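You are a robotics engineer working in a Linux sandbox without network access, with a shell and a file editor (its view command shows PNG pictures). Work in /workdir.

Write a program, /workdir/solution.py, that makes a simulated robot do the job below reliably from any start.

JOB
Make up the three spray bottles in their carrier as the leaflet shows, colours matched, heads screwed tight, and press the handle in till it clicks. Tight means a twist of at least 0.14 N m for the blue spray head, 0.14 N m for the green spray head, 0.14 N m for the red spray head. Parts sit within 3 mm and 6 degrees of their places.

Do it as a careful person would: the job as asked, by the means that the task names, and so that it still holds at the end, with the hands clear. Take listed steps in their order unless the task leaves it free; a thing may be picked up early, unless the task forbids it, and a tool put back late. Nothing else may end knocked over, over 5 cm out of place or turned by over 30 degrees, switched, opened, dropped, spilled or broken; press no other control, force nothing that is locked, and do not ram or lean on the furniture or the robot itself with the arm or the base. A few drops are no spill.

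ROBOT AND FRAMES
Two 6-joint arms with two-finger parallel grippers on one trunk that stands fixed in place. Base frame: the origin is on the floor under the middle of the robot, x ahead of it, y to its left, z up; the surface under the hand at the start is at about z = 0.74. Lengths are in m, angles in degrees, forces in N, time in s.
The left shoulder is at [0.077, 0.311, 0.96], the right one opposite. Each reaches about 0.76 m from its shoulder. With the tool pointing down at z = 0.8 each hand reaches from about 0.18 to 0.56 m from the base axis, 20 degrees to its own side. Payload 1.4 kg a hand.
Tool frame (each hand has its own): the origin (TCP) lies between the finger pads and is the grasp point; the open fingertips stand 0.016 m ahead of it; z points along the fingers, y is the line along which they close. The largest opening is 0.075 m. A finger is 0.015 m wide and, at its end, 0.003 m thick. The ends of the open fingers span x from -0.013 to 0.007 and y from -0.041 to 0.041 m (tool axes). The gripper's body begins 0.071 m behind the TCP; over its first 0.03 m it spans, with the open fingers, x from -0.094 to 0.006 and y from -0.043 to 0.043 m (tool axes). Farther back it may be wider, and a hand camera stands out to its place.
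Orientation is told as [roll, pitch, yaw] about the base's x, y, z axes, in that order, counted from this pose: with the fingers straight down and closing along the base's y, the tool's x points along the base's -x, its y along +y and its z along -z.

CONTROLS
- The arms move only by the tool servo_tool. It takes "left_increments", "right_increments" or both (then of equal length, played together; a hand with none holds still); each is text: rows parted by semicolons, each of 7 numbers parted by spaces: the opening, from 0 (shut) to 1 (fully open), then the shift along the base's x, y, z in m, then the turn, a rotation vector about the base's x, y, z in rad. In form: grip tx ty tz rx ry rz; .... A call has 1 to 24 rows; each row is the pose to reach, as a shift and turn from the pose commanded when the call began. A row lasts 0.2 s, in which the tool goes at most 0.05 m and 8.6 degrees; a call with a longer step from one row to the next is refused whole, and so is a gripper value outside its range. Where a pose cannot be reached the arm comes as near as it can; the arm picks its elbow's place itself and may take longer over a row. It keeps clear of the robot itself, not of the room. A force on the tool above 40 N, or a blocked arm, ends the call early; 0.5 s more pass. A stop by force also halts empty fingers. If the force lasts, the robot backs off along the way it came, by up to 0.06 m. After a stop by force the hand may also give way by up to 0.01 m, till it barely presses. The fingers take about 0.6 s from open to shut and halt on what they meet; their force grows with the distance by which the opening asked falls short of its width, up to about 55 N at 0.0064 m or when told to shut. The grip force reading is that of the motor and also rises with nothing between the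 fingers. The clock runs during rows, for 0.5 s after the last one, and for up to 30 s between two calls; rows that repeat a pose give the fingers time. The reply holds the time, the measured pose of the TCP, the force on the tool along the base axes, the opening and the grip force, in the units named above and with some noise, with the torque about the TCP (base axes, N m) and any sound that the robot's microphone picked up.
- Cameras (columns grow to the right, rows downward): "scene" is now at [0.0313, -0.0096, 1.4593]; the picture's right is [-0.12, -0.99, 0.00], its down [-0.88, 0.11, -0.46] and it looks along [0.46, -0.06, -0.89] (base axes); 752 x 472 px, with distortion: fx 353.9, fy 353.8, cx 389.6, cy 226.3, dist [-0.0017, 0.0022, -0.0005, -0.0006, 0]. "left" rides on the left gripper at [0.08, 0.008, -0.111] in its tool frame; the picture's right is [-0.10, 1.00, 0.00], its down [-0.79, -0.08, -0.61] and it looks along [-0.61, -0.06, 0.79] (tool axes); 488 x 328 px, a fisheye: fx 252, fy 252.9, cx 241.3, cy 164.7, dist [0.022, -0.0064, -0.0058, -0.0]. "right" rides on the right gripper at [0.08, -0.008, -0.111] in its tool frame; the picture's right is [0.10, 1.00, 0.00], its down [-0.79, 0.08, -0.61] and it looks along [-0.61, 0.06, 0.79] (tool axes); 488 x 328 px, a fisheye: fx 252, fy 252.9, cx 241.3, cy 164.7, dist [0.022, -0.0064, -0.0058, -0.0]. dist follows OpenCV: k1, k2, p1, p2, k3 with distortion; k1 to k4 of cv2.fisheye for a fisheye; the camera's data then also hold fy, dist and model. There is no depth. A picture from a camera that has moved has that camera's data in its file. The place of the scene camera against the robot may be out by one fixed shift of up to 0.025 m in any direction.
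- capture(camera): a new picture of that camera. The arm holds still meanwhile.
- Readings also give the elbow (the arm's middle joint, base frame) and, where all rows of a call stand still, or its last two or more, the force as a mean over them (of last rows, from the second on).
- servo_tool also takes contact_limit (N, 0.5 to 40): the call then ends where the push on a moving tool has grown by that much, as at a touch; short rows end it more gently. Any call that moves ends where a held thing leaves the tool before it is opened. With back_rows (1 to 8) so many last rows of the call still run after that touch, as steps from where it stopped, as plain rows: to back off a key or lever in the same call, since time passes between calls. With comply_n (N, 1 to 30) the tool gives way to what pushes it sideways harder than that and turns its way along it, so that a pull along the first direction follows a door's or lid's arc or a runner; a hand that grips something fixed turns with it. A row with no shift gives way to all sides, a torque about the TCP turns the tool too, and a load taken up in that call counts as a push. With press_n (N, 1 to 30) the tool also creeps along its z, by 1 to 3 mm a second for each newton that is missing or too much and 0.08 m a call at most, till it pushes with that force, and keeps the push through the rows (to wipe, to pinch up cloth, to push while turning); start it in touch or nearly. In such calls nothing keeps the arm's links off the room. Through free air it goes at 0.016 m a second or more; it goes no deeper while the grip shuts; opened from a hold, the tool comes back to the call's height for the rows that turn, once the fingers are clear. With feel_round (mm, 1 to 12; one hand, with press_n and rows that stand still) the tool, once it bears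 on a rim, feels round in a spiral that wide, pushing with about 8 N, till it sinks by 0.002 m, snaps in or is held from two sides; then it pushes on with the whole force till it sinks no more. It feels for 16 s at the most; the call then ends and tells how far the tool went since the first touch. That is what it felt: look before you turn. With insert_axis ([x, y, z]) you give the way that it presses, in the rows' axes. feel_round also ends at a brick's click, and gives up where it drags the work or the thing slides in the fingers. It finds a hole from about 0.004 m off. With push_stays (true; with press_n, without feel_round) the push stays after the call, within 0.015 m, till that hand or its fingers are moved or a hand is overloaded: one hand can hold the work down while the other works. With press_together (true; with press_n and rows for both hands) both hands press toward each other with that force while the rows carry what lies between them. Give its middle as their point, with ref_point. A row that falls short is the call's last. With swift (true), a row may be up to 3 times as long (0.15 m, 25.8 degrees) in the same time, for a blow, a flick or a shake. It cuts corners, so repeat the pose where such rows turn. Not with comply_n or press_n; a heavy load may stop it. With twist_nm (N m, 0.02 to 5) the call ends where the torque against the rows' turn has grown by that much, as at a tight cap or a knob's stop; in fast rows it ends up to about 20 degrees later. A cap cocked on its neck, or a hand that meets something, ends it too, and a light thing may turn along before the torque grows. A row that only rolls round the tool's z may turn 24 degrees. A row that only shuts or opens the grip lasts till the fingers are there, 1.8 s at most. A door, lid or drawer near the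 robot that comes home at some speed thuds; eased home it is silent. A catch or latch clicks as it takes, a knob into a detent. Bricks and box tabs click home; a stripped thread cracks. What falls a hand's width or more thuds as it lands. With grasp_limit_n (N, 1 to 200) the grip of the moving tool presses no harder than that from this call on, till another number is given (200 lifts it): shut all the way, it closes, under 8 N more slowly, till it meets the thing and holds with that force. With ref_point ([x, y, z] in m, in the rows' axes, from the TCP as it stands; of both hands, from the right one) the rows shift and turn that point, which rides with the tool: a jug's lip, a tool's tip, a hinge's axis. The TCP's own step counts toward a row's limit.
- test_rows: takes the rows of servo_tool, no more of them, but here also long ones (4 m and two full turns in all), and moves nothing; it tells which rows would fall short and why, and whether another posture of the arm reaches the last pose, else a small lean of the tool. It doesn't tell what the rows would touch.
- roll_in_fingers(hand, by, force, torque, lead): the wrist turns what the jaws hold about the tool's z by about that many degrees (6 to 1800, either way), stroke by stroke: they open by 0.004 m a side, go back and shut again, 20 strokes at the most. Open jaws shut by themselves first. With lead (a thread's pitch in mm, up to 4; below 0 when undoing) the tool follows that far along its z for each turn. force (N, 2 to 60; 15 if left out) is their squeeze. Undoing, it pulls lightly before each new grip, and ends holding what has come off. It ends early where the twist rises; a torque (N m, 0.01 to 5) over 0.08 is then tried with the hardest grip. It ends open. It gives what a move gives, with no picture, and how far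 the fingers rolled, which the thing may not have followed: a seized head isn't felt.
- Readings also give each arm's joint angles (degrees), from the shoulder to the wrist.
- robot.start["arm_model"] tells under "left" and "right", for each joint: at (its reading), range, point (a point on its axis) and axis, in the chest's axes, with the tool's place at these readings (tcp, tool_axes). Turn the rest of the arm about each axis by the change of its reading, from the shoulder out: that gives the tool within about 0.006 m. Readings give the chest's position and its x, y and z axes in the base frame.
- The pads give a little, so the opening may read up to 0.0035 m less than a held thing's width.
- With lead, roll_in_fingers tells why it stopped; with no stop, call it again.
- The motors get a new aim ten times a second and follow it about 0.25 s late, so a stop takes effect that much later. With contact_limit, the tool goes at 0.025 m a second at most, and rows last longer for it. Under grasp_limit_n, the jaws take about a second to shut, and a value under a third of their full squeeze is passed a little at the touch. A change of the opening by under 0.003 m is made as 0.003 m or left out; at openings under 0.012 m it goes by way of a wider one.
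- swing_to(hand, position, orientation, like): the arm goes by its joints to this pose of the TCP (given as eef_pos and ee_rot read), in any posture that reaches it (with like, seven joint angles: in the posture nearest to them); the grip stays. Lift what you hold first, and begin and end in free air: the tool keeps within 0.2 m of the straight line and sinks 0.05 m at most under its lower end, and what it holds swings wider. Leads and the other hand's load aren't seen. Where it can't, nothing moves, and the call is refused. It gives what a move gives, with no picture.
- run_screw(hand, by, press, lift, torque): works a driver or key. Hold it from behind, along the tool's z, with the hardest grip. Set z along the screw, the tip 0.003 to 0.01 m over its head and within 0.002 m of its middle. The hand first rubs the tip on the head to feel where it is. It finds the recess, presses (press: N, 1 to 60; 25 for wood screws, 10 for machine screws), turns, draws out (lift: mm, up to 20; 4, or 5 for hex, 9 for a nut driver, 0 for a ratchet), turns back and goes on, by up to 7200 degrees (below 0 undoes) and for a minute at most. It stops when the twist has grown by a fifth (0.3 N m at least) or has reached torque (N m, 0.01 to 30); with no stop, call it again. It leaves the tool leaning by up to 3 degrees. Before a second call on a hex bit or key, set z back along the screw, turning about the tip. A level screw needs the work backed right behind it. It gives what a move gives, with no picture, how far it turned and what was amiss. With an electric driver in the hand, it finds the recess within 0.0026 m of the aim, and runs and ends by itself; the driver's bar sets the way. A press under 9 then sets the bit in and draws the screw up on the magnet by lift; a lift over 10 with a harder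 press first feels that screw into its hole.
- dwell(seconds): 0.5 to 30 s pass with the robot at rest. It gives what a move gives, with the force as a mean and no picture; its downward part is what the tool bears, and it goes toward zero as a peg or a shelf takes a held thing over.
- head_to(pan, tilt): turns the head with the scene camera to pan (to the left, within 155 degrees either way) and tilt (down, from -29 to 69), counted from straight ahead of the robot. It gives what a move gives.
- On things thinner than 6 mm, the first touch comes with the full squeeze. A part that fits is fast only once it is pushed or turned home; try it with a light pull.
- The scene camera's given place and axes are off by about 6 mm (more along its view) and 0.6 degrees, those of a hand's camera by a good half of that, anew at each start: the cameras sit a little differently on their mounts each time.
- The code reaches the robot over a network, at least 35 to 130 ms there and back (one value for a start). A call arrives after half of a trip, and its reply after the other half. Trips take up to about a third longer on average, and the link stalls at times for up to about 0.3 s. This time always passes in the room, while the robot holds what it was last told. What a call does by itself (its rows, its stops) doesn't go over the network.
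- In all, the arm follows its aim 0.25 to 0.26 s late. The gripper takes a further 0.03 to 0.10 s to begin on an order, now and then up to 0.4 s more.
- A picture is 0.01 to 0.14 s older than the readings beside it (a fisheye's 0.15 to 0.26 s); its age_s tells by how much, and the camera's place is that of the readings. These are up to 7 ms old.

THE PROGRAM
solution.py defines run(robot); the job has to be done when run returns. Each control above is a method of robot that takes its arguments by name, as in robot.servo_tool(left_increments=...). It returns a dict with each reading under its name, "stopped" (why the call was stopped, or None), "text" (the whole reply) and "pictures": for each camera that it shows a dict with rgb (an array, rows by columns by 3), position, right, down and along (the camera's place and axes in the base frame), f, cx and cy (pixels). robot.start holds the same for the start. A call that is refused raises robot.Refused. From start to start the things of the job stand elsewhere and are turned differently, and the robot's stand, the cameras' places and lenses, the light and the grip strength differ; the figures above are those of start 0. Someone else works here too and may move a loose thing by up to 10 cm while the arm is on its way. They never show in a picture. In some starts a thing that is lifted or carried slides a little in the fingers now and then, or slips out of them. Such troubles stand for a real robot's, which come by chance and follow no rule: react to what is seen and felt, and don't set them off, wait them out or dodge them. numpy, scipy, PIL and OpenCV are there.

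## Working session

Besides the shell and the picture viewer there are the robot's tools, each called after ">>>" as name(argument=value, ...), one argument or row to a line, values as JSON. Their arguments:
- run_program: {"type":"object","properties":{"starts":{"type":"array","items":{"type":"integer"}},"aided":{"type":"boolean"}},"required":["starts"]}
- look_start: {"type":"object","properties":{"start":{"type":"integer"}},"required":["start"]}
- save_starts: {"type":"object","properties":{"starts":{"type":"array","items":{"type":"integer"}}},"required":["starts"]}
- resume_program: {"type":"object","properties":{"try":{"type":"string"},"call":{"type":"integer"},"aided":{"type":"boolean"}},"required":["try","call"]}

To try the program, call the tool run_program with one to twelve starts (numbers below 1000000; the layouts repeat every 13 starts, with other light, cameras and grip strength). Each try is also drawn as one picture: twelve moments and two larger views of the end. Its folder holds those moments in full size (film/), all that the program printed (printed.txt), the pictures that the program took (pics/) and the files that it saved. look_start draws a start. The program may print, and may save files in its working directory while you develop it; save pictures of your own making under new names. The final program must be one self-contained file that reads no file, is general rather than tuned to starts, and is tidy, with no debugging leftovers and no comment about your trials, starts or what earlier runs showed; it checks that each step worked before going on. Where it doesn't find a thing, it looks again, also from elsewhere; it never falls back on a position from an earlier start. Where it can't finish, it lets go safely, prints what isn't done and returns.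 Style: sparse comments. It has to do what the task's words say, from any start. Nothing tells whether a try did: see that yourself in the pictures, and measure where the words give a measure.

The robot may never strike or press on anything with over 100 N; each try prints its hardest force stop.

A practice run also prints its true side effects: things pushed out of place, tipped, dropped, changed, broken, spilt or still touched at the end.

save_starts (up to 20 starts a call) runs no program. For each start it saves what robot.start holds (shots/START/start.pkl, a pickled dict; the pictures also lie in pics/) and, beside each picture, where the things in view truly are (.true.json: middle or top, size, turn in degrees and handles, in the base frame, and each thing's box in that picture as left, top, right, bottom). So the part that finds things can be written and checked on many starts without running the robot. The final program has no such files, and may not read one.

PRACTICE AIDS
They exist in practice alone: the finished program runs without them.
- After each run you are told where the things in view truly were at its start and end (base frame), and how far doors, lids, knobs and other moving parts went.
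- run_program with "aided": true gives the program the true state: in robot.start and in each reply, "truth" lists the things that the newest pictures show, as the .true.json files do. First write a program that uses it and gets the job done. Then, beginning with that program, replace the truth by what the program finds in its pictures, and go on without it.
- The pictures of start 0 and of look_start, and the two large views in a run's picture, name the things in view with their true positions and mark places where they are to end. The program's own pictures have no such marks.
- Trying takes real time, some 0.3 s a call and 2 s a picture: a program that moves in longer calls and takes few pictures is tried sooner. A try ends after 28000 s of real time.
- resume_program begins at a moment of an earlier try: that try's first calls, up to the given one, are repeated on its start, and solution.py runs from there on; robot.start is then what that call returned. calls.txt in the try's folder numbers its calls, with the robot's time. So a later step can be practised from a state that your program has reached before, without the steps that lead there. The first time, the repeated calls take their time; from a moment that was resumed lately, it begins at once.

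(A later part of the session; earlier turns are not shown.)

>>> run_program(
  starts=[35,87,100,113,82,77,90,70,72,73,75,81],
)

```text
start 35: the program ran to its end; ended at 1918 s after 905 calls; force stops 0; side effects: none; picture: runs/050_start35/film.png
truly, at the start (base frame, m): bottle carrier middle [0.546, -0.034, 0.769], turned -45.0 degrees; blue spray bottle middle [0.38, 0.344, 0.815], turned -130.0 degrees; blue neck ring middle [0.269, 0.133, 0.754], turned -173.0 degrees; dip tube middle [0.405, 0.263, 0.822], turned -45.0 degrees; green spray bottle middle [0.293, 0.235, 0.815], turned -149.0 degrees; green neck ring middle [0.391, 0.018, 0.754], turned 12.0 degrees; dip tube middle [0.447, 0.22, 0.822], turned -45.0 degrees; red spray bottle middle [0.374, 0.125, 0.815], turned 87.0 degrees; red neck ring middle [0.43, 0.079, 0.754], turned 52.0 degrees; dip tube middle [0.489, 0.178, 0.822], turned -45.0 degrees; blue spray head middle [0.788, -0.276, 0.768], turned 51.0 degrees; green spray head middle [0.573, -0.239, 0.763], turned 117.0 degrees; red spray head middle [0.69, -0.25, 0.791], turned 45.0 degrees; carrying handle middle [0.776, -0.115, 0.864], turned -45.0 degrees; storage label middle [0.313, 0.419, 0.815], turned -45.0 degrees; label feeder middle [0.331, 0.437, 0.777], turned -45.0 degrees
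truly, at the end (base frame, m): bottle carrier middle [0.419, -0.004, 0.769], turned -59.0 degrees; blue spray bottle middle [0.468, 0.026, 0.82], turned 129.0 degrees; blue neck ring middle [0.468, 0.025, 0.864], turned 26.0 degrees; green spray bottle middle [0.369, 0.024, 0.82], turned 88.0 degrees; green neck ring middle [0.369, 0.024, 0.864], turned 6.0 degrees; red spray bottle middle [0.42, -0.062, 0.82], turned -45.0 degrees; red neck ring middle [0.42, -0.062, 0.864], turned -10.0 degrees; blue spray head middle [0.477, 0.031, 0.905], turned -150.0 degrees; green spray head middle [0.359, 0.029, 0.905], turned -29.0 degrees; red spray head middle [0.42, -0.073, 0.905], turned 90.0 degrees; carrying handle middle [0.419, -0.004, 0.87], turned -59.0 degrees; storage label middle [0.313, 0.419, 0.815], turned -45.0 degrees; washing soda box middle [0.249, 0.553, 0.758], turned 48.0 degrees; label feeder middle [0.331, 0.437, 0.777], turned -45.0 degrees; brown carton back top flap middle [0.108, 0.539, 0.751], turned to 0.0 degrees (shut 90.0, open 0.0); liner box middle [0.189, 0.613, 0.76], turned 43.0 degrees
truly, parts that move: brown carton right top flap turns from 90 (shut) to 0 (open) degrees: -0 at the start, -0 to -0 on the way, -0 at the end; brown carton back top flap turns from 90 (shut) to 0 (open) degrees: 0 at the start, 0 to 0 on the way, 0 at the end; brown carton right wall turns from 90 (shut) to 0 (open) degrees: 2 at the start, 2 to 2 on the way, 2 at the end
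Trying again: the green ring has turned in the fingers.
Left for later: the blue head is hard to get at.
Done.
905 calls, t 1918, real 4314, cpu 126

start 87: the program ran to its end; ended at 1899 s after 886 calls; force stops 0; side effects: none; picture: runs/050_start87/film.png
truly, at the start (base frame, m): bottle carrier middle [0.546, -0.034, 0.769], turned -45.0 degrees; blue spray bottle middle [0.38, 0.344, 0.815], turned -130.0 degrees; blue neck ring middle [0.269, 0.133, 0.754], turned -173.0 degrees; dip tube middle [0.405, 0.263, 0.822], turned -45.0 degrees; green spray bottle middle [0.293, 0.235, 0.815], turned -149.0 degrees; green neck ring middle [0.391, 0.018, 0.754], turned 12.0 degrees; dip tube middle [0.447, 0.22, 0.822], turned -45.0 degrees; red spray bottle middle [0.374, 0.125, 0.815], turned 87.0 degrees; red neck ring middle [0.43, 0.079, 0.754], turned 52.0 degrees; dip tube middle [0.489, 0.178, 0.822], turned -45.0 degrees; blue spray head middle [0.788, -0.276, 0.768], turned 51.0 degrees; green spray head middle [0.573, -0.239, 0.763], turned 117.0 degrees; red spray head middle [0.69, -0.25, 0.791], turned 45.0 degrees; carrying handle middle [0.776, -0.115, 0.864], turned -45.0 degrees; storage label middle [0.313, 0.419, 0.815], turned -45.0 degrees; label feeder middle [0.331, 0.437, 0.777], turned -45.0 degrees
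truly, at the end (base frame, m): bottle carrier middle [0.419, -0.004, 0.769], turned -61.0 degrees; blue spray bottle middle [0.47, 0.025, 0.82], turned 131.0 degrees; blue neck ring middle [0.47, 0.026, 0.864], turned 11.0 degrees; green spray bottle middle [0.371, 0.027, 0.82], turned 79.0 degrees; green neck ring middle [0.37, 0.027, 0.864], turned -101.0 degrees; red spray bottle middle [0.417, -0.061, 0.82], turned -57.0 degrees; red neck ring middle [0.416, -0.061, 0.864], turned -117.0 degrees; blue spray head middle [0.479, 0.031, 0.905], turned -151.0 degrees; green spray head middle [0.361, 0.032, 0.905], turned -31.0 degrees; red spray head middle [0.417, -0.072, 0.905], turned 89.0 degrees; carrying handle middle [0.419, -0.004, 0.87], turned -62.0 degrees; storage label middle [0.313, 0.419, 0.815], turned -45.0 degrees; washing soda box middle [0.249, 0.553, 0.758], turned 48.0 degrees; label feeder middle [0.331, 0.437, 0.777], turned -45.0 degrees; brown carton back top flap middle [0.108, 0.539, 0.751], turned to 0.0 degrees (shut 90.0, open 0.0); liner box middle [0.189, 0.613, 0.76], turned 43.0 degrees
truly, parts that move: brown carton right top flap turns from 90 (shut) to 0 (open) degrees: -0 at the start, -0 to -0 on the way, -0 at the end; brown carton back top flap turns from 90 (shut) to 0 (open) degrees: 0 at the start, 0 to 0 on the way, 0 at the end
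Left for later: the blue head is hard to get at.
Done.
886 calls, t 1899, real 4325, cpu 125

start 100: the program ran to its end; ended at 1975 s after 921 calls; force stops 0; side effects: none; picture: runs/050_start100/film.png
truly, at the start (base frame, m): bottle carrier middle [0.546, -0.034, 0.769], turned -45.0 degrees; blue spray bottle middle [0.38, 0.344, 0.815], turned -130.0 degrees; blue neck ring middle [0.269, 0.133, 0.754], turned -173.0 degrees; dip tube middle [0.405, 0.263, 0.822], turned -45.0 degrees; green spray bottle middle [0.293, 0.235, 0.815], turned -149.0 degrees; green neck ring middle [0.391, 0.018, 0.754], turned 12.0 degrees; dip tube middle [0.447, 0.22, 0.822], turned -45.0 degrees; red spray bottle middle [0.374, 0.125, 0.815], turned 87.0 degrees; red neck ring middle [0.43, 0.079, 0.754], turned 52.0 degrees; dip tube middle [0.489, 0.178, 0.822], turned -45.0 degrees; blue spray head middle [0.788, -0.276, 0.768], turned 51.0 degrees; green spray head middle [0.573, -0.239, 0.763], turned 117.0 degrees; red spray head middle [0.69, -0.25, 0.791], turned 45.0 degrees; carrying handle middle [0.776, -0.115, 0.864], turned -45.0 degrees; storage label middle [0.313, 0.419, 0.815], turned -45.0 degrees; label feeder middle [0.331, 0.437, 0.777], turned -45.0 degrees
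truly, at the end (base frame, m): bottle carrier middle [0.424, 0.005, 0.769], turned -49.0 degrees; blue spray bottle middle [0.467, 0.043, 0.82], turned 154.0 degrees; blue neck ring middle [0.468, 0.042, 0.864], turned 38.0 degrees; green spray bottle middle [0.369, 0.024, 0.82], turned 87.0 degrees; green neck ring middle [0.368, 0.024, 0.864], turned -93.0 degrees; red spray bottle middle [0.435, -0.052, 0.82], turned -23.0 degrees; red neck ring middle [0.436, -0.051, 0.864], turned 13.0 degrees; blue spray head middle [0.476, 0.05, 0.905], turned -139.0 degrees; green spray head middle [0.358, 0.027, 0.905], turned -19.0 degrees; red spray head middle [0.437, -0.062, 0.905], turned 102.0 degrees; carrying handle middle [0.424, 0.005, 0.87], turned -49.0 degrees; storage label middle [0.313, 0.419, 0.815], turned -45.0 degrees; washing soda box middle [0.249, 0.553, 0.758], turned 48.0 degrees; label feeder middle [0.331, 0.437, 0.777], turned -45.0 degrees; brown carton right top flap middle [0.13, 0.512, 0.744], turned to -0.0 degrees (shut 90.0, open 0.0); brown carton back top flap middle [0.108, 0.539, 0.751], turned to 0.0 degrees (shut 90.0, open 0.0)
truly, parts that move: brown carton right top flap turns from 90 (shut) to 0 (open) degrees: -0 at the start, -0 to -0 on the way, -0 at the end; brown carton back top flap turns from 90 (shut) to 0 (open) degrees: 0 at the start, 0 to 0 on the way, 0 at the end
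Left for later: the blue head is hard to get at.
Trying again: the blue head could not be lifted: stopped in row 3 (right hand): the held thing left the tool; the commanded pose is now the measured one.
Done.
921 calls, t 1975, real 4293, cpu 134

start 113: the program ran to its end; ended at 1963 s after 915 calls; force stops 0; side effects: none; picture: runs/050_start113/film.png
truly, at the start (base frame, m): bottle carrier middle [0.546, -0.034, 0.769], turned -45.0 degrees; blue spray bottle middle [0.38, 0.344, 0.815], turned -130.0 degrees; blue neck ring middle [0.269, 0.133, 0.754], turned -173.0 degrees; dip tube middle [0.405, 0.263, 0.822], turned -45.0 degrees; green spray bottle middle [0.293, 0.235, 0.815], turned -149.0 degrees; green neck ring middle [0.391, 0.018, 0.754], turned 12.0 degrees; dip tube middle [0.447, 0.22, 0.822], turned -45.0 degrees; red spray bottle middle [0.374, 0.125, 0.815], turned 87.0 degrees; red neck ring middle [0.43, 0.079, 0.754], turned 52.0 degrees; dip tube middle [0.489, 0.178, 0.822], turned -45.0 degrees; blue spray head middle [0.788, -0.276, 0.768], turned 51.0 degrees; green spray head middle [0.573, -0.239, 0.763], turned 117.0 degrees; red spray head middle [0.69, -0.25, 0.791], turned 45.0 degrees; carrying handle middle [0.776, -0.115, 0.864], turned -45.0 degrees; tube stand middle [0.447, 0.221, 0.771], turned -45.0 degrees; storage label middle [0.313, 0.419, 0.815], turned -45.0 degrees
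truly, at the end (base frame, m): bottle carrier middle [0.377, 0.045, 0.769], turned -61.0 degrees; blue spray bottle middle [0.428, 0.072, 0.82], turned 134.0 degrees; blue neck ring middle [0.428, 0.073, 0.864], turned 8.0 degrees; green spray bottle middle [0.327, 0.076, 0.82], turned 84.0 degrees; green neck ring middle [0.328, 0.075, 0.864], turned -20.0 degrees; red spray bottle middle [0.375, -0.012, 0.82], turned -70.0 degrees; red neck ring middle [0.375, -0.012, 0.864], turned -109.0 degrees; blue spray head middle [0.438, 0.078, 0.905], turned -151.0 degrees; green spray head middle [0.318, 0.081, 0.905], turned -31.0 degrees; red spray head middle [0.375, -0.023, 0.905], turned 88.0 degrees; carrying handle middle [0.377, 0.045, 0.87], turned -62.0 degrees; storage label middle [0.313, 0.419, 0.815], turned -45.0 degrees; washing soda box middle [0.249, 0.553, 0.758], turned 48.0 degrees; label feeder middle [0.331, 0.437, 0.777], turned -45.0 degrees; brown carton back top flap middle [0.108, 0.539, 0.751], turned to 0.0 degrees (shut 90.0, open 0.0); liner box middle [0.189, 0.613, 0.76], turned 43.0 degrees
truly, parts that move: brown carton right top flap turns from 90 (shut) to 0 (open) degrees: -0 at the start, -0 to -0 on the way, -0 at the end; brown carton back top flap turns from 90 (shut) to 0 (open) degrees: 0 at the start, 0 to 0 on the way, 0 at the end
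Left for later: the blue head is hard to get at.
Done.
915 calls, t 1963, real 4379, cpu 137

start 82: the program ran to its end; ended at 2049 s after 980 calls; force stops 0; side effects: none; picture: runs/050_start82/film.png
truly, at the start (base frame, m): bottle carrier middle [0.558, -0.026, 0.769], turned -46.0 degrees; blue spray bottle middle [0.377, 0.151, 0.815], turned 44.0 degrees; blue neck ring middle [0.22, 0.16, 0.754], turned 14.0 degrees; dip tube middle [0.42, 0.272, 0.822], turned -46.0 degrees; green spray bottle middle [0.314, 0.277, 0.815], turned -28.0 degrees; green neck ring middle [0.405, 0.017, 0.754], turned -44.0 degrees; dip tube middle [0.462, 0.229, 0.822], turned -46.0 degrees; red spray bottle middle [0.469, 0.105, 0.815], turned -161.0 degrees; red neck ring middle [0.31, 0.034, 0.754], turned -80.0 degrees; dip tube middle [0.504, 0.186, 0.822], turned -46.0 degrees; blue spray head middle [0.702, -0.064, 0.763], turned -136.0 degrees; green spray head middle [0.597, -0.194, 0.763], turned -129.0 degrees; red spray head middle [0.665, -0.301, 0.763], turned -83.0 degrees; carrying handle middle [0.787, -0.11, 0.864], turned -46.0 degrees; storage label middle [0.313, 0.419, 0.815], turned -45.0 degrees; label feeder middle [0.331, 0.437, 0.777], turned -45.0 degrees
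truly, at the end (base frame, m): bottle carrier middle [0.403, 0.035, 0.769], turned -60.0 degrees; blue spray bottle middle [0.454, 0.065, 0.82], turned 100.0 degrees; blue neck ring middle [0.453, 0.064, 0.864], turned 9.0 degrees; green spray bottle middle [0.353, 0.065, 0.82], turned -27.0 degrees; green neck ring middle [0.353, 0.065, 0.864], turned -1.0 degrees; red spray bottle middle [0.402, -0.023, 0.82], turned 82.0 degrees; red neck ring middle [0.402, -0.022, 0.864], turned 149.0 degrees; blue spray head middle [0.463, 0.07, 0.905], turned -150.0 degrees; green spray head middle [0.344, 0.07, 0.905], turned -30.0 degrees; red spray head middle [0.401, -0.034, 0.905], turned 90.0 degrees; carrying handle middle [0.403, 0.035, 0.87], turned -61.0 degrees; storage label middle [0.313, 0.419, 0.815], turned -45.0 degrees; washing soda box middle [0.249, 0.553, 0.758], turned 48.0 degrees; label feeder middle [0.331, 0.437, 0.777], turned -45.0 degrees; liner box middle [0.189, 0.613, 0.76], turned 43.0 degrees; brown carton back top flap middle [0.108, 0.539, 0.751], turned to 0.0 degrees (shut 90.0, open 0.0)
truly, parts that move: brown carton right top flap turns from 90 (shut) to 0 (open) degrees: -0 at the start, -0 to -0 on the way, -0 at the end; brown carton back top flap turns from 90 (shut) to 0 (open) degrees: 0 at the start, 0 to 0 on the way, 0 at the end; brown carton back wall turns from 90 (shut) to 0 (open) degrees: 178 at the start, 178 to 178 on the way, 178 at the end
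Trying again: the blue head could not be lifted: stopped in row 6 (right hand): the held thing left the tool; the commanded pose is now the measured one.
Left for later: the blue head is hard to get at.
Done.
980 calls, t 2049, real 4597, cpu 139

start 77: the program ran to its end; ended at 1845 s after 876 calls; force stops 0; side effects: none; picture: runs/050_start77/film.png
truly, at the start (base frame, m): bottle carrier middle [0.512, -0.11, 0.769], turned -90.0 degrees; blue spray bottle middle [0.507, 0.143, 0.815], turned 0.0 degrees; blue neck ring middle [0.421, 0.244, 0.754], turned -99.0 degrees; dip tube middle [0.622, 0.2, 0.822], turned -90.0 degrees; green spray bottle middle [0.492, 0.246, 0.815], turned -161.0 degrees; green neck ring middle [0.369, -0.11, 0.754], turned 179.0 degrees; dip tube middle [0.622, 0.14, 0.822], turned -90.0 degrees; red spray bottle middle [0.471, 0.047, 0.815], turned 87.0 degrees; red neck ring middle [0.582, 0.295, 0.751], turned 39.0 degrees; dip tube middle [0.622, 0.08, 0.822], turned -90.0 degrees; blue spray head middle [0.395, -0.438, 0.763], turned -124.0 degrees; green spray head middle [0.384, -0.325, 0.763], turned 93.0 degrees; red spray head middle [0.501, -0.284, 0.771], turned 58.0 degrees; carrying handle middle [0.617, -0.33, 0.864], turned -90.0 degrees; brown carton right bottom flap middle [0.434, 0.57, 0.744], turned to -0.0 degrees (shut 90.0, open 0.0); brown carton back bottom flap middle [0.43, 0.605, 0.751], turned to 0.0 degrees (shut 90.0, open 0.0)
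truly, at the end (base frame, m): bottle carrier middle [0.461, -0.091, 0.769], turned -123.0 degrees; blue spray bottle middle [0.51, -0.122, 0.82], turned 90.0 degrees; blue neck ring middle [0.509, -0.122, 0.864], turned -8.0 degrees; green spray bottle middle [0.464, -0.032, 0.82], turned 112.0 degrees; green neck ring middle [0.464, -0.032, 0.864], turned -179.0 degrees; red spray bottle middle [0.41, -0.117, 0.82], turned 153.0 degrees; red neck ring middle [0.409, -0.116, 0.864], turned 33.0 degrees; blue spray head middle [0.519, -0.127, 0.905], turned 149.0 degrees; green spray head middle [0.465, -0.021, 0.905], turned -93.0 degrees; red spray head middle [0.4, -0.122, 0.905], turned 27.0 degrees; carrying handle middle [0.461, -0.091, 0.87], turned -123.0 degrees; brown carton right bottom flap middle [0.434, 0.57, 0.744], turned to -0.0 degrees (shut 90.0, open 0.0); brown carton back bottom flap middle [0.43, 0.605, 0.751], turned to 0.0 degrees (shut 90.0, open 0.0); drying rack middle [0.472, -0.365, 0.759], turned -90.0 degrees
truly, parts that move: brown carton right bottom flap turns from 90 (shut) to 0 (open) degrees: -0 at the start, -0 to -0 on the way, -0 at the end; brown carton back bottom flap turns from 90 (shut) to 0 (open) degrees: 0 at the start, 0 to 0 on the way, 0 at the end
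Done.
876 calls, t 1845, real 4336, cpu 113

start 90: the program ran to its end; ended at 1815 s after 860 calls; force stops 0; side effects: none; picture: runs/050_start90/film.png
truly, at the start (base frame, m): bottle carrier middle [0.512, -0.11, 0.769], turned -90.0 degrees; blue spray bottle middle [0.507, 0.143, 0.815], turned 0.0 degrees; blue neck ring middle [0.421, 0.244, 0.754], turned -99.0 degrees; dip tube middle [0.622, 0.2, 0.822], turned -90.0 degrees; green spray bottle middle [0.492, 0.246, 0.815], turned -161.0 degrees; green neck ring middle [0.369, -0.11, 0.754], turned 179.0 degrees; dip tube middle [0.622, 0.14, 0.822], turned -90.0 degrees; red spray bottle middle [0.471, 0.047, 0.815], turned 87.0 degrees; red neck ring middle [0.582, 0.295, 0.751], turned 39.0 degrees; dip tube middle [0.622, 0.08, 0.822], turned -90.0 degrees; blue spray head middle [0.395, -0.438, 0.763], turned -124.0 degrees; green spray head middle [0.384, -0.325, 0.763], turned 93.0 degrees; red spray head middle [0.501, -0.284, 0.771], turned 58.0 degrees; carrying handle middle [0.617, -0.33, 0.864], turned -90.0 degrees; brown carton right bottom flap middle [0.434, 0.57, 0.744], turned to -0.0 degrees (shut 90.0, open 0.0); brown carton back bottom flap middle [0.43, 0.605, 0.751], turned to 0.0 degrees (shut 90.0, open 0.0)
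truly, at the end (base frame, m): bottle carrier middle [0.463, -0.089, 0.769], turned -122.0 degrees; blue spray bottle middle [0.513, -0.119, 0.82], turned 60.0 degrees; blue neck ring middle [0.514, -0.119, 0.864], turned -32.0 degrees; green spray bottle middle [0.464, -0.031, 0.82], turned 114.0 degrees; green neck ring middle [0.464, -0.031, 0.864], turned -175.0 degrees; red spray bottle middle [0.412, -0.116, 0.82], turned -173.0 degrees; red neck ring middle [0.411, -0.117, 0.864], turned 40.0 degrees; blue spray head middle [0.523, -0.125, 0.905], turned 150.0 degrees; green spray head middle [0.464, -0.02, 0.905], turned -91.0 degrees; red spray head middle [0.402, -0.121, 0.905], turned 28.0 degrees; carrying handle middle [0.463, -0.089, 0.87], turned -121.0 degrees; brown carton right bottom flap middle [0.434, 0.57, 0.744], turned to -0.0 degrees (shut 90.0, open 0.0); brown carton back bottom flap middle [0.43, 0.605, 0.751], turned to 0.0 degrees (shut 90.0, open 0.0); drying rack middle [0.472, -0.365, 0.759], turned -90.0 degrees
truly, parts that move: brown carton right bottom flap turns from 90 (shut) to 0 (open) degrees: -0 at the start, -0 to -0 on the way, -0 at the end; brown carton back bottom flap turns from 90 (shut) to 0 (open) degrees: 0 at the start, 0 to 0 on the way, 0 at the end
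Trying again: the red ring has turned in the fingers.
Done.
860 calls, t 1815, real 4184, cpu 106

start 70: the program ran to its end; ended at 1830 s after 884 calls; force stops 0; side effects: none; picture: runs/050_start70/film.png
truly, at the start (base frame, m): bottle carrier middle [0.423, -0.111, 0.769], turned -90.0 degrees; blue spray bottle middle [0.621, 0.206, 0.815], turned 19.0 degrees; blue neck ring middle [0.288, 0.262, 0.754], turned -115.0 degrees; dip tube middle [0.534, 0.198, 0.822], turned -90.0 degrees; green spray bottle middle [0.313, 0.115, 0.815], turned -155.0 degrees; green neck ring middle [0.301, 0.044, 0.754], turned -169.0 degrees; dip tube middle [0.534, 0.138, 0.822], turned -90.0 degrees; red spray bottle middle [0.439, 0.098, 0.815], turned -21.0 degrees; red neck ring middle [0.281, -0.047, 0.754], turned -164.0 degrees; dip tube middle [0.534, 0.078, 0.822], turned -90.0 degrees; blue spray head middle [0.482, -0.451, 0.763], turned 28.0 degrees; green spray head middle [0.429, -0.278, 0.768], turned 64.0 degrees; red spray head middle [0.354, -0.38, 0.771], turned -132.0 degrees; carrying handle middle [0.526, -0.331, 0.864], turned -90.0 degrees; brown carton right bottom flap middle [0.334, 0.57, 0.744], turned to -0.0 degrees (shut 90.0, open 0.0); brown carton back bottom flap middle [0.33, 0.605, 0.751], turned to 0.0 degrees (shut 90.0, open 0.0)
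truly, at the end (base frame, m): bottle carrier middle [0.423, -0.111, 0.769], turned -90.0 degrees; blue spray bottle middle [0.48, -0.11, 0.82], turned -76.0 degrees; blue neck ring middle [0.481, -0.11, 0.864], turned 86.0 degrees; green spray bottle middle [0.394, -0.06, 0.82], turned 75.0 degrees; green neck ring middle [0.393, -0.06, 0.864], turned -91.0 degrees; red spray bottle middle [0.393, -0.16, 0.82], turned 142.0 degrees; red neck ring middle [0.393, -0.16, 0.864], turned 17.0 degrees; blue spray head middle [0.491, -0.11, 0.905], turned -179.0 degrees; green spray head middle [0.388, -0.05, 0.905], turned -60.0 degrees; red spray head middle [0.388, -0.169, 0.905], turned 60.0 degrees; carrying handle middle [0.423, -0.111, 0.87], turned -89.0 degrees; brown carton right bottom flap middle [0.334, 0.57, 0.744], turned to -0.0 degrees (shut 90.0, open 0.0); brown carton back bottom flap middle [0.33, 0.605, 0.751], turned to 0.0 degrees (shut 90.0, open 0.0); drying rack middle [0.381, -0.365, 0.759], turned -90.0 degrees; brown carton right wall middle [0.419, 0.57, 0.744], turned to 2.0 degrees (shut 90.0, open 0.0); brown carton back wall middle [0.419, 0.605, 0.751], turned to 178.0 degrees (shut 90.0, open 0.0)
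truly, parts that move: brown carton right bottom flap turns from 90 (shut) to 0 (open) degrees: -0 at the start, -0 to -0 on the way, -0 at the end; brown carton back bottom flap turns from 90 (shut) to 0 (open) degrees: 0 at the start, 0 to 0 on the way, 0 at the end; brown carton right wall turns from 90 (shut) to 0 (open) degrees: 2 at the start, 2 to 2 on the way, 2 at the end; brown carton back wall turns from 90 (shut) to 0 (open) degrees: 178 at the start, 178 to 178 on the way, 178 at the end
Trying again: the red head does not go in.
Done.
884 calls, t 1830, real 4170, cpu 121

start 72: the program ran to its end; ended at 1911 s after 918 calls; force stops 0; side effects: none; picture: runs/050_start72/film.png
truly, at the start (base frame, m): bottle carrier middle [0.468, -0.198, 0.769], turned 94.0 degrees; blue spray bottle middle [0.377, -0.021, 0.815], turned 164.0 degrees; blue neck ring middle [0.495, 0.151, 0.754], turned 142.0 degrees; dip tube middle [0.525, 0.085, 0.822], turned -90.0 degrees; green spray bottle middle [0.361, 0.259, 0.766], turned -177.0 degrees; green neck ring middle [0.307, -0.234, 0.754], turned -114.0 degrees; dip tube middle [0.525, 0.025, 0.822], turned -90.0 degrees; red spray bottle middle [0.285, 0.153, 0.815], turned -75.0 degrees; red neck ring middle [0.273, 0.03, 0.754], turned -50.0 degrees; dip tube middle [0.525, -0.035, 0.822], turned -90.0 degrees; blue spray head middle [0.307, -0.391, 0.763], turned -145.0 degrees; green spray head middle [0.389, -0.386, 0.774], turned 83.0 degrees; red spray head middle [0.392, -0.516, 0.772], turned 90.0 degrees; carrying handle middle [0.522, -0.444, 0.864], turned -90.0 degrees; brown carton right bottom flap middle [0.334, 0.47, 0.744], turned to -0.0 degrees (shut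 90.0, open 0.0); brown carton back bottom flap middle [0.33, 0.505, 0.751], turned to 0.0 degrees (shut 90.0, open 0.0)
truly, at the end (base frame, m): bottle carrier middle [0.468, -0.198, 0.769], turned 94.0 degrees; blue spray bottle middle [0.41, -0.201, 0.82], turned -53.0 degrees; blue neck ring middle [0.409, -0.201, 0.864], turned 128.0 degrees; green spray bottle middle [0.501, -0.246, 0.82], turned 47.0 degrees; green neck ring middle [0.501, -0.247, 0.864], turned 58.0 degrees; red spray bottle middle [0.495, -0.146, 0.82], turned 139.0 degrees; red neck ring middle [0.494, -0.145, 0.864], turned -149.0 degrees; blue spray head middle [0.399, -0.202, 0.905], turned 4.0 degrees; green spray head middle [0.507, -0.255, 0.905], turned 125.0 degrees; red spray head middle [0.499, -0.136, 0.905], turned -116.0 degrees; carrying handle middle [0.468, -0.198, 0.87], turned -87.0 degrees; brown carton back bottom flap middle [0.33, 0.505, 0.751], turned to 0.0 degrees (shut 90.0, open 0.0); brown carton right bottom flap middle [0.334, 0.47, 0.744], turned to -0.0 degrees (shut 90.0, open 0.0); drying rack middle [0.377, -0.48, 0.759], turned -90.0 degrees; brown carton back wall middle [0.419, 0.505, 0.751], turned to 178.0 degrees (shut 90.0, open 0.0); brown carton front bottom flap middle [0.33, 0.655, 0.742], turned to 0.0 degrees (shut 90.0, open 0.0)
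truly, parts that move: brown carton right bottom flap turns from 90 (shut) to 0 (open) degrees: -0 at the start, -0 to -0 on the way, -0 at the end; brown carton back bottom flap turns from 90 (shut) to 0 (open) degrees: 0 at the start, 0 to 0 on the way, 0 at the end; brown carton right wall turns from 90 (shut) to 0 (open) degrees: 2 at the start, 2 to 2 on the way, 2 at the end; brown carton back wall turns from 90 (shut) to 0 (open) degrees: 178 at the start, 178 to 178 on the way, 178 at the end; brown carton front bottom flap turns from 90 (shut) to 0 (open) degrees: 0 at the start, 0 to 0 on the way, 0 at the end
Trying again: the green bottle has turned in the fingers.
Trying again: the dip tube 3 could not be lifted: stopped in row 7 (right hand): the held thing left the tool; the commanded pose is now the measured one.
Done.
918 calls, t 1911, real 4300, cpu 110

start 73: the program ran to its end; ended at 1840 s after 895 calls; force stops 0; side effects: none; picture: runs/050_start73/film.png
truly, at the start (base frame, m): bottle carrier middle [0.462, -0.16, 0.769], turned -90.0 degrees; blue spray bottle middle [0.474, 0.085, 0.815], turned -75.0 degrees; blue neck ring middle [0.384, 0.185, 0.754], turned -60.0 degrees; dip tube middle [0.572, 0.15, 0.822], turned -90.0 degrees; green spray bottle middle [0.492, 0.169, 0.815], turned -124.0 degrees; green neck ring middle [0.328, -0.075, 0.754], turned -178.0 degrees; dip tube middle [0.572, 0.09, 0.822], turned -90.0 degrees; red spray bottle middle [0.457, 0.01, 0.815], turned 0.0 degrees; red neck ring middle [0.325, 0.088, 0.754], turned -178.0 degrees; dip tube middle [0.572, 0.03, 0.822], turned -90.0 degrees; blue spray head middle [0.356, -0.566, 0.758], turned -34.0 degrees; green spray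 head middle [0.377, -0.346, 0.767], turned 106.0 degrees; red spray head middle [0.522, -0.492, 0.763], turned 13.0 degrees; carrying handle middle [0.567, -0.38, 0.864], turned -90.0 degrees; brown carton right bottom flap middle [0.384, 0.52, 0.744], turned to -0.0 degrees (shut 90.0, open 0.0); brown carton back bottom flap middle [0.38, 0.555, 0.751], turned to 0.0 degrees (shut 90.0, open 0.0)
truly, at the end (base frame, m): bottle carrier middle [0.462, -0.16, 0.769], turned -90.0 degrees; blue spray bottle middle [0.52, -0.159, 0.82], turned 151.0 degrees; blue neck ring middle [0.519, -0.159, 0.864], turned -178.0 degrees; green spray bottle middle [0.433, -0.11, 0.82], turned 60.0 degrees; green neck ring middle [0.433, -0.111, 0.864], turned -58.0 degrees; red spray bottle middle [0.433, -0.209, 0.82], turned 63.0 degrees; red neck ring middle [0.434, -0.209, 0.864], turned -164.0 degrees; blue spray head middle [0.531, -0.159, 0.905], turned -178.0 degrees; green spray head middle [0.427, -0.101, 0.905], turned -60.0 degrees; red spray head middle [0.428, -0.219, 0.905], turned 61.0 degrees; carrying handle middle [0.462, -0.16, 0.87], turned -90.0 degrees; brown carton back bottom flap middle [0.38, 0.555, 0.751], turned to 0.0 degrees (shut 90.0, open 0.0); brown carton right bottom flap middle [0.384, 0.52, 0.744], turned to -0.0 degrees (shut 90.0, open 0.0); drying rack middle [0.422, -0.415, 0.759], turned -90.0 degrees; brown carton back wall middle [0.469, 0.555, 0.751], turned to 178.0 degrees (shut 90.0, open 0.0); brown carton right wall middle [0.469, 0.52, 0.744], turned to 2.0 degrees (shut 90.0, open 0.0)
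truly, parts that move: brown carton right bottom flap turns from 90 (shut) to 0 (open) degrees: -0 at the start, -0 to -0 on the way, -0 at the end; brown carton back bottom flap turns from 90 (shut) to 0 (open) degrees: 0 at the start, 0 to 0 on the way, 0 at the end; brown carton back wall turns from 90 (shut) to 0 (open) degrees: 178 at the start, 178 to 178 on the way, 178 at the end; brown carton right wall turns from 90 (shut) to 0 (open) degrees: 2 at the start, 2 to 2 on the way, 2 at the end
Done.
895 calls, t 1840, real 4125, cpu 114

start 75: the program ran to its end; ended at 1980 s after 955 calls; force stops 0; side effects: none; picture: runs/050_start75/film.png
truly, at the start (base frame, m): bottle carrier middle [0.434, -0.149, 0.769], turned -13.0 degrees; blue spray bottle middle [0.595, 0.188, 0.815], turned -59.0 degrees; blue neck ring middle [0.592, 0.115, 0.754], turned -18.0 degrees; dip tube middle [0.512, 0.143, 0.822], turned -92.0 degrees; green spray bottle middle [0.431, 0.166, 0.815], turned -8.0 degrees; green neck ring middle [0.255, -0.022, 0.754], turned 68.0 degrees; dip tube middle [0.51, 0.083, 0.822], turned -92.0 degrees; red spray bottle middle [0.439, 0.02, 0.815], turned -173.0 degrees; red neck ring middle [0.364, 0.018, 0.754], turned 2.0 degrees; dip tube middle [0.508, 0.024, 0.822], turned -92.0 degrees; blue spray head middle [0.412, -0.513, 0.763], turned -104.0 degrees; green spray head middle [0.5, -0.475, 0.763], turned -172.0 degrees; red spray head middle [0.394, -0.393, 0.767], turned -89.0 degrees; carrying handle middle [0.489, -0.386, 0.864], turned -92.0 degrees; brown carton right bottom flap middle [0.284, 0.52, 0.744], turned to -0.0 degrees (shut 90.0, open 0.0); brown carton back bottom flap middle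 [0.28, 0.555, 0.751], turned to 0.0 degrees (shut 90.0, open 0.0)
truly, at the end (base frame, m): bottle carrier middle [0.434, -0.148, 0.769], turned -14.0 degrees; blue spray bottle middle [0.447, -0.091, 0.82], turned -58.0 degrees; blue neck ring middle [0.446, -0.092, 0.864], turned 31.0 degrees; green spray bottle middle [0.377, -0.164, 0.82], turned -147.0 degrees; green neck ring middle [0.378, -0.164, 0.864], turned -56.0 degrees; red spray bottle middle [0.476, -0.189, 0.82], turned 102.0 degrees; red neck ring middle [0.476, -0.189, 0.864], turned 81.0 degrees; blue spray head middle [0.449, -0.08, 0.905], turned -104.0 degrees; green spray head middle [0.367, -0.168, 0.905], turned 17.0 degrees; red spray head middle [0.484, -0.196, 0.905], turned 137.0 degrees; carrying handle middle [0.434, -0.148, 0.87], turned -13.0 degrees; brown carton back bottom flap middle [0.28, 0.555, 0.751], turned to 0.0 degrees (shut 90.0, open 0.0); brown carton right bottom flap middle [0.284, 0.52, 0.744], turned to -0.0 degrees (shut 90.0, open 0.0); drying rack middle [0.343, -0.416, 0.759], turned -92.0 degrees; brown carton back wall middle [0.369, 0.555, 0.751], turned to 178.0 degrees (shut 90.0, open 0.0); brown carton right wall middle [0.369, 0.52, 0.744], turned to 2.0 degrees (shut 90.0, open 0.0)
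truly, parts that move: brown carton right bottom flap turns from 90 (shut) to 0 (open) degrees: -0 at the start, -0 to -0 on the way, -0 at the end; brown carton back bottom flap turns from 90 (shut) to 0 (open) degrees: 0 at the start, 0 to 0 on the way, 0 at the end; brown carton right wall turns from 90 (shut) to 0 (open) degrees: 2 at the start, 2 to 2 on the way, 2 at the end; brown carton back wall turns from 90 (shut) to 0 (open) degrees: 178 at the start, 178 to 178 on the way, 178 at the end
Trying again: the left hand cannot reach that far.
Trying again: the green bottle is not seen where it should be.
Trying again: the green bottle is not seen where it should be.
Trying again: the green bottle is not seen where it should be.
Done.
955 calls, t 1980, real 4441, cpu 144

start 81: the program ran to its end; ended at 2401 s after 1203 calls; force stops 0; side effects: none; picture: runs/050_start81/film.png
truly, at the start (base frame, m): bottle carrier middle [0.439, 0.004, 0.769], turned 98.0 degrees; blue spray bottle middle [0.407, 0.243, 0.815], turned 0.0 degrees; blue neck ring middle [0.322, 0.314, 0.754], turned -90.0 degrees; dip tube middle [0.522, 0.3, 0.822], turned -90.0 degrees; green spray bottle middle [0.381, 0.467, 0.765], turned -3.0 degrees; green neck ring middle [0.595, 0.276, 0.754], turned -167.0 degrees; dip tube middle [0.522, 0.24, 0.822], turned -90.0 degrees; red spray bottle middle [0.432, 0.47, 0.765], turned 177.0 degrees; red neck ring middle [0.322, 0.242, 0.754], turned -90.0 degrees; dip tube middle [0.522, 0.18, 0.822], turned -90.0 degrees; blue spray head middle [0.4, -0.417, 0.759], turned -118.0 degrees; green spray head middle [0.401, -0.217, 0.768], turned -47.0 degrees; red spray head middle [0.529, -0.346, 0.763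], turned 94.0 degrees; carrying handle middle [0.517, -0.23, 0.864], turned -90.0 degrees; drying rack middle [0.372, -0.265, 0.759], turned -90.0 degrees; brown carton right bottom flap middle [0.334, 0.67, 0.744], turned to -0.0 degrees (shut 90.0, open 0.0)
truly, at the end (base frame, m): bottle carrier middle [0.439, 0.004, 0.769], turned 98.0 degrees; blue spray bottle middle [0.382, -0.004, 0.82], turned 55.0 degrees; blue neck ring middle [0.382, -0.004, 0.864], turned -83.0 degrees; green spray bottle middle [0.475, -0.041, 0.82], turned -65.0 degrees; green neck ring middle [0.475, -0.042, 0.864], turned 123.0 degrees; red spray bottle middle [0.46, 0.058, 0.82], turned 34.0 degrees; red neck ring middle [0.461, 0.059, 0.864], turned 139.0 degrees; blue spray head middle [0.372, -0.006, 0.905], turned 8.0 degrees; green spray head middle [0.481, -0.05, 0.905], turned 128.0 degrees; red spray head middle [0.465, 0.068, 0.905], turned -112.0 degrees; carrying handle middle [0.439, 0.004, 0.87], turned -81.0 degrees; brown carton right bottom flap middle [0.334, 0.67, 0.744], turned to -0.0 degrees (shut 90.0, open 0.0); brown carton back bottom flap middle [0.33, 0.705, 0.751], turned to 0.0 degrees (shut 90.0, open 0.0); drying rack middle [0.372, -0.265, 0.759], turned -90.0 degrees; brown carton right wall middle [0.419, 0.67, 0.744], turned to 2.0 degrees (shut 90.0, open 0.0); brown carton back wall middle [0.419, 0.705, 0.751], turned to 178.0 degrees (shut 90.0, open 0.0)
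truly, parts that move: brown carton right bottom flap turns from 90 (shut) to 0 (open) degrees: -0 at the start, -0 to -0 on the way, -0 at the end; brown carton right wall turns from 90 (shut) to 0 (open) degrees: 2 at the start, 2 to 2 on the way, 2 at the end; brown carton back bottom flap turns from 90 (shut) to 0 (open) degrees: 0 at the start, 0 to 0 on the way, 0 at the end; brown carton back wall turns from 90 (shut) to 0 (open) degrees: 178 at the start, 178 to 178 on the way, 178 at the end
Trying again: the green ring has moved.
Trying again: the green head does not go in.
Trying again: the green head does not go in.
Trying again: the green head does not go in.
Trying again: the right arm stopped on its way: stopped in row 9 (right hand): the held thing left the tool; the commanded pose is now the measured one.
Done.
1203 calls, t 2401, real 5645, cpu 161
```

View /workdir/runs/050_start81/film.png

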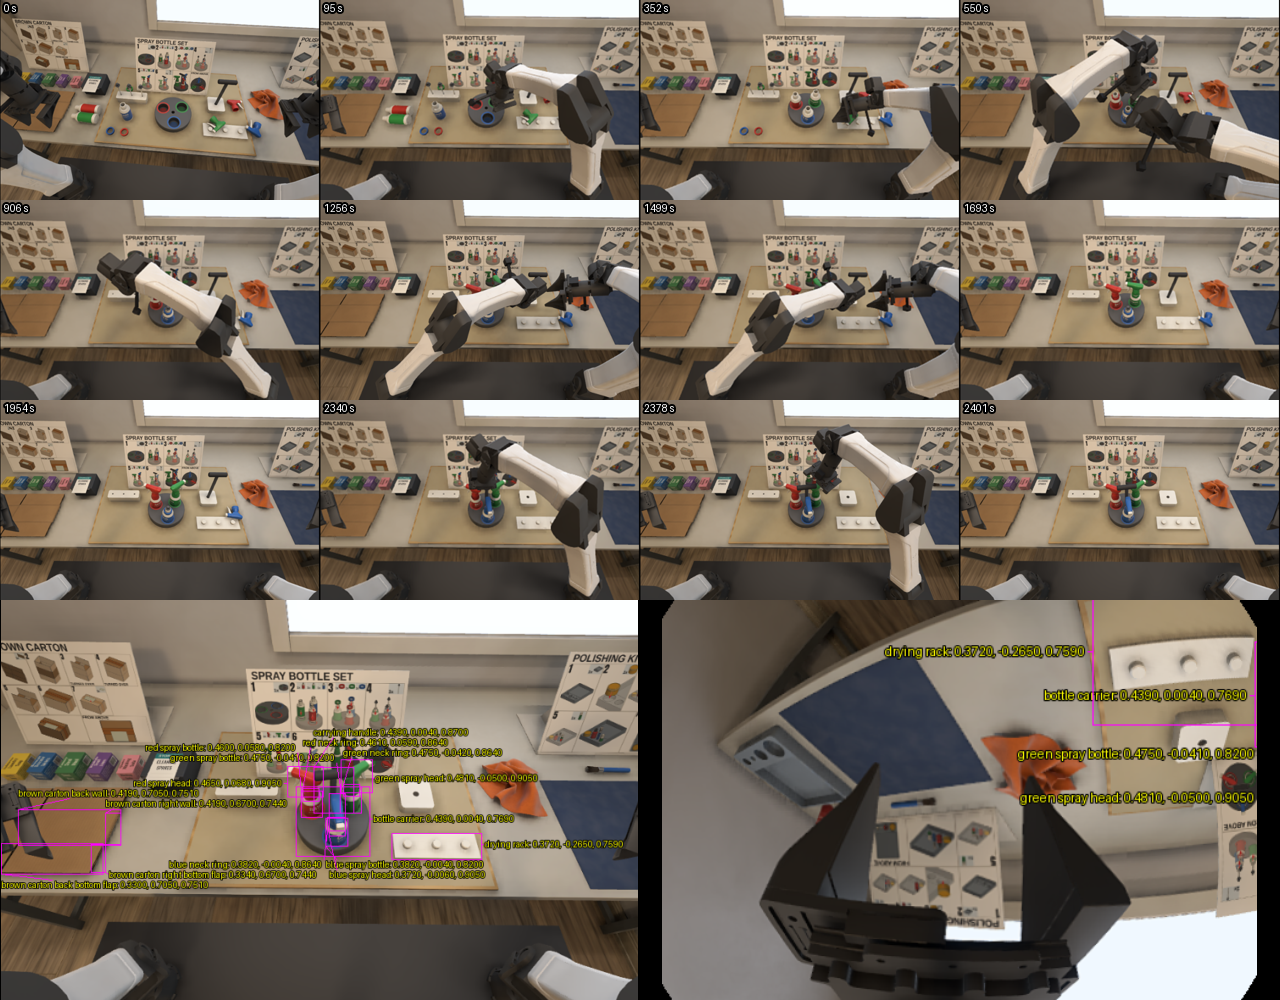

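```bash
cd /workdir; cp -r dev/src dev/src_050; cd runs/050_start81; grep -n "=====\|PRINT\|!!" log.txt | cut -c1-150 | sed -n '1,200p' | grep -n -i "green head\|PRINT\|thud\|left the" | head -50
```

```text
10:179: 190  370.6  PRINT Trying again: the green ring has moved.
38:605: 554 1124.1  ===== advance green head green bottle
39:624: 566 1151.5  ===== advance green head green bottle
40:640: 580 1181.7  ===== advance green head green bottle
41:646: 584 1197.0  ===== advance green head green bottle
42:679: 620 1255.3  PRINT Trying again: the green head does not go in.
44:687: 630 1276.2  ===== advance green head green bottle
45:780: 727 1411.3  PRINT Trying again: the green head does not go in.
47:788: 737 1432.2  ===== advance green head green bottle
48:877: 830 1562.3  PRINT Trying again: the green head does not go in.
50:893: 847 1601.1  ===== advance green head green bottle
51:912: 861 1632.7  ===== advance green head green bottle
53:931: 880 1665.2  ===== screw_on green head
54:940: 890 1688.1  ===== screw_on green head
55:950: 901 1716.4  ===== screw_on green head
56:960: 911 1740.7  ===== screw_on green head
57:970: 922 1769.2  ===== screw_on green head
58:980: 932 1793.3  ===== screw_on green head
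60:992: 946 1825.0  ===== screw_on green head
62:1006: 962 1861.3  ===== point_outward green head
65:1042: 992 1936.8   !! servo_tool {'stopped': 'stopped in row 9 (right hand): the held thing left the tool; the commanded pose is now the measured one'
66:1043: 992 1936.8  PRINT Trying again: the right arm stopped on its way: stopped in row 9 (right hand): the held thing left the tool; the commanded pos
86:1254:1203 2400.7  PRINT Done.
87:1255:1203 2400.7  PRINT 1203 calls, t 2401, real 5645, cpu 161
```

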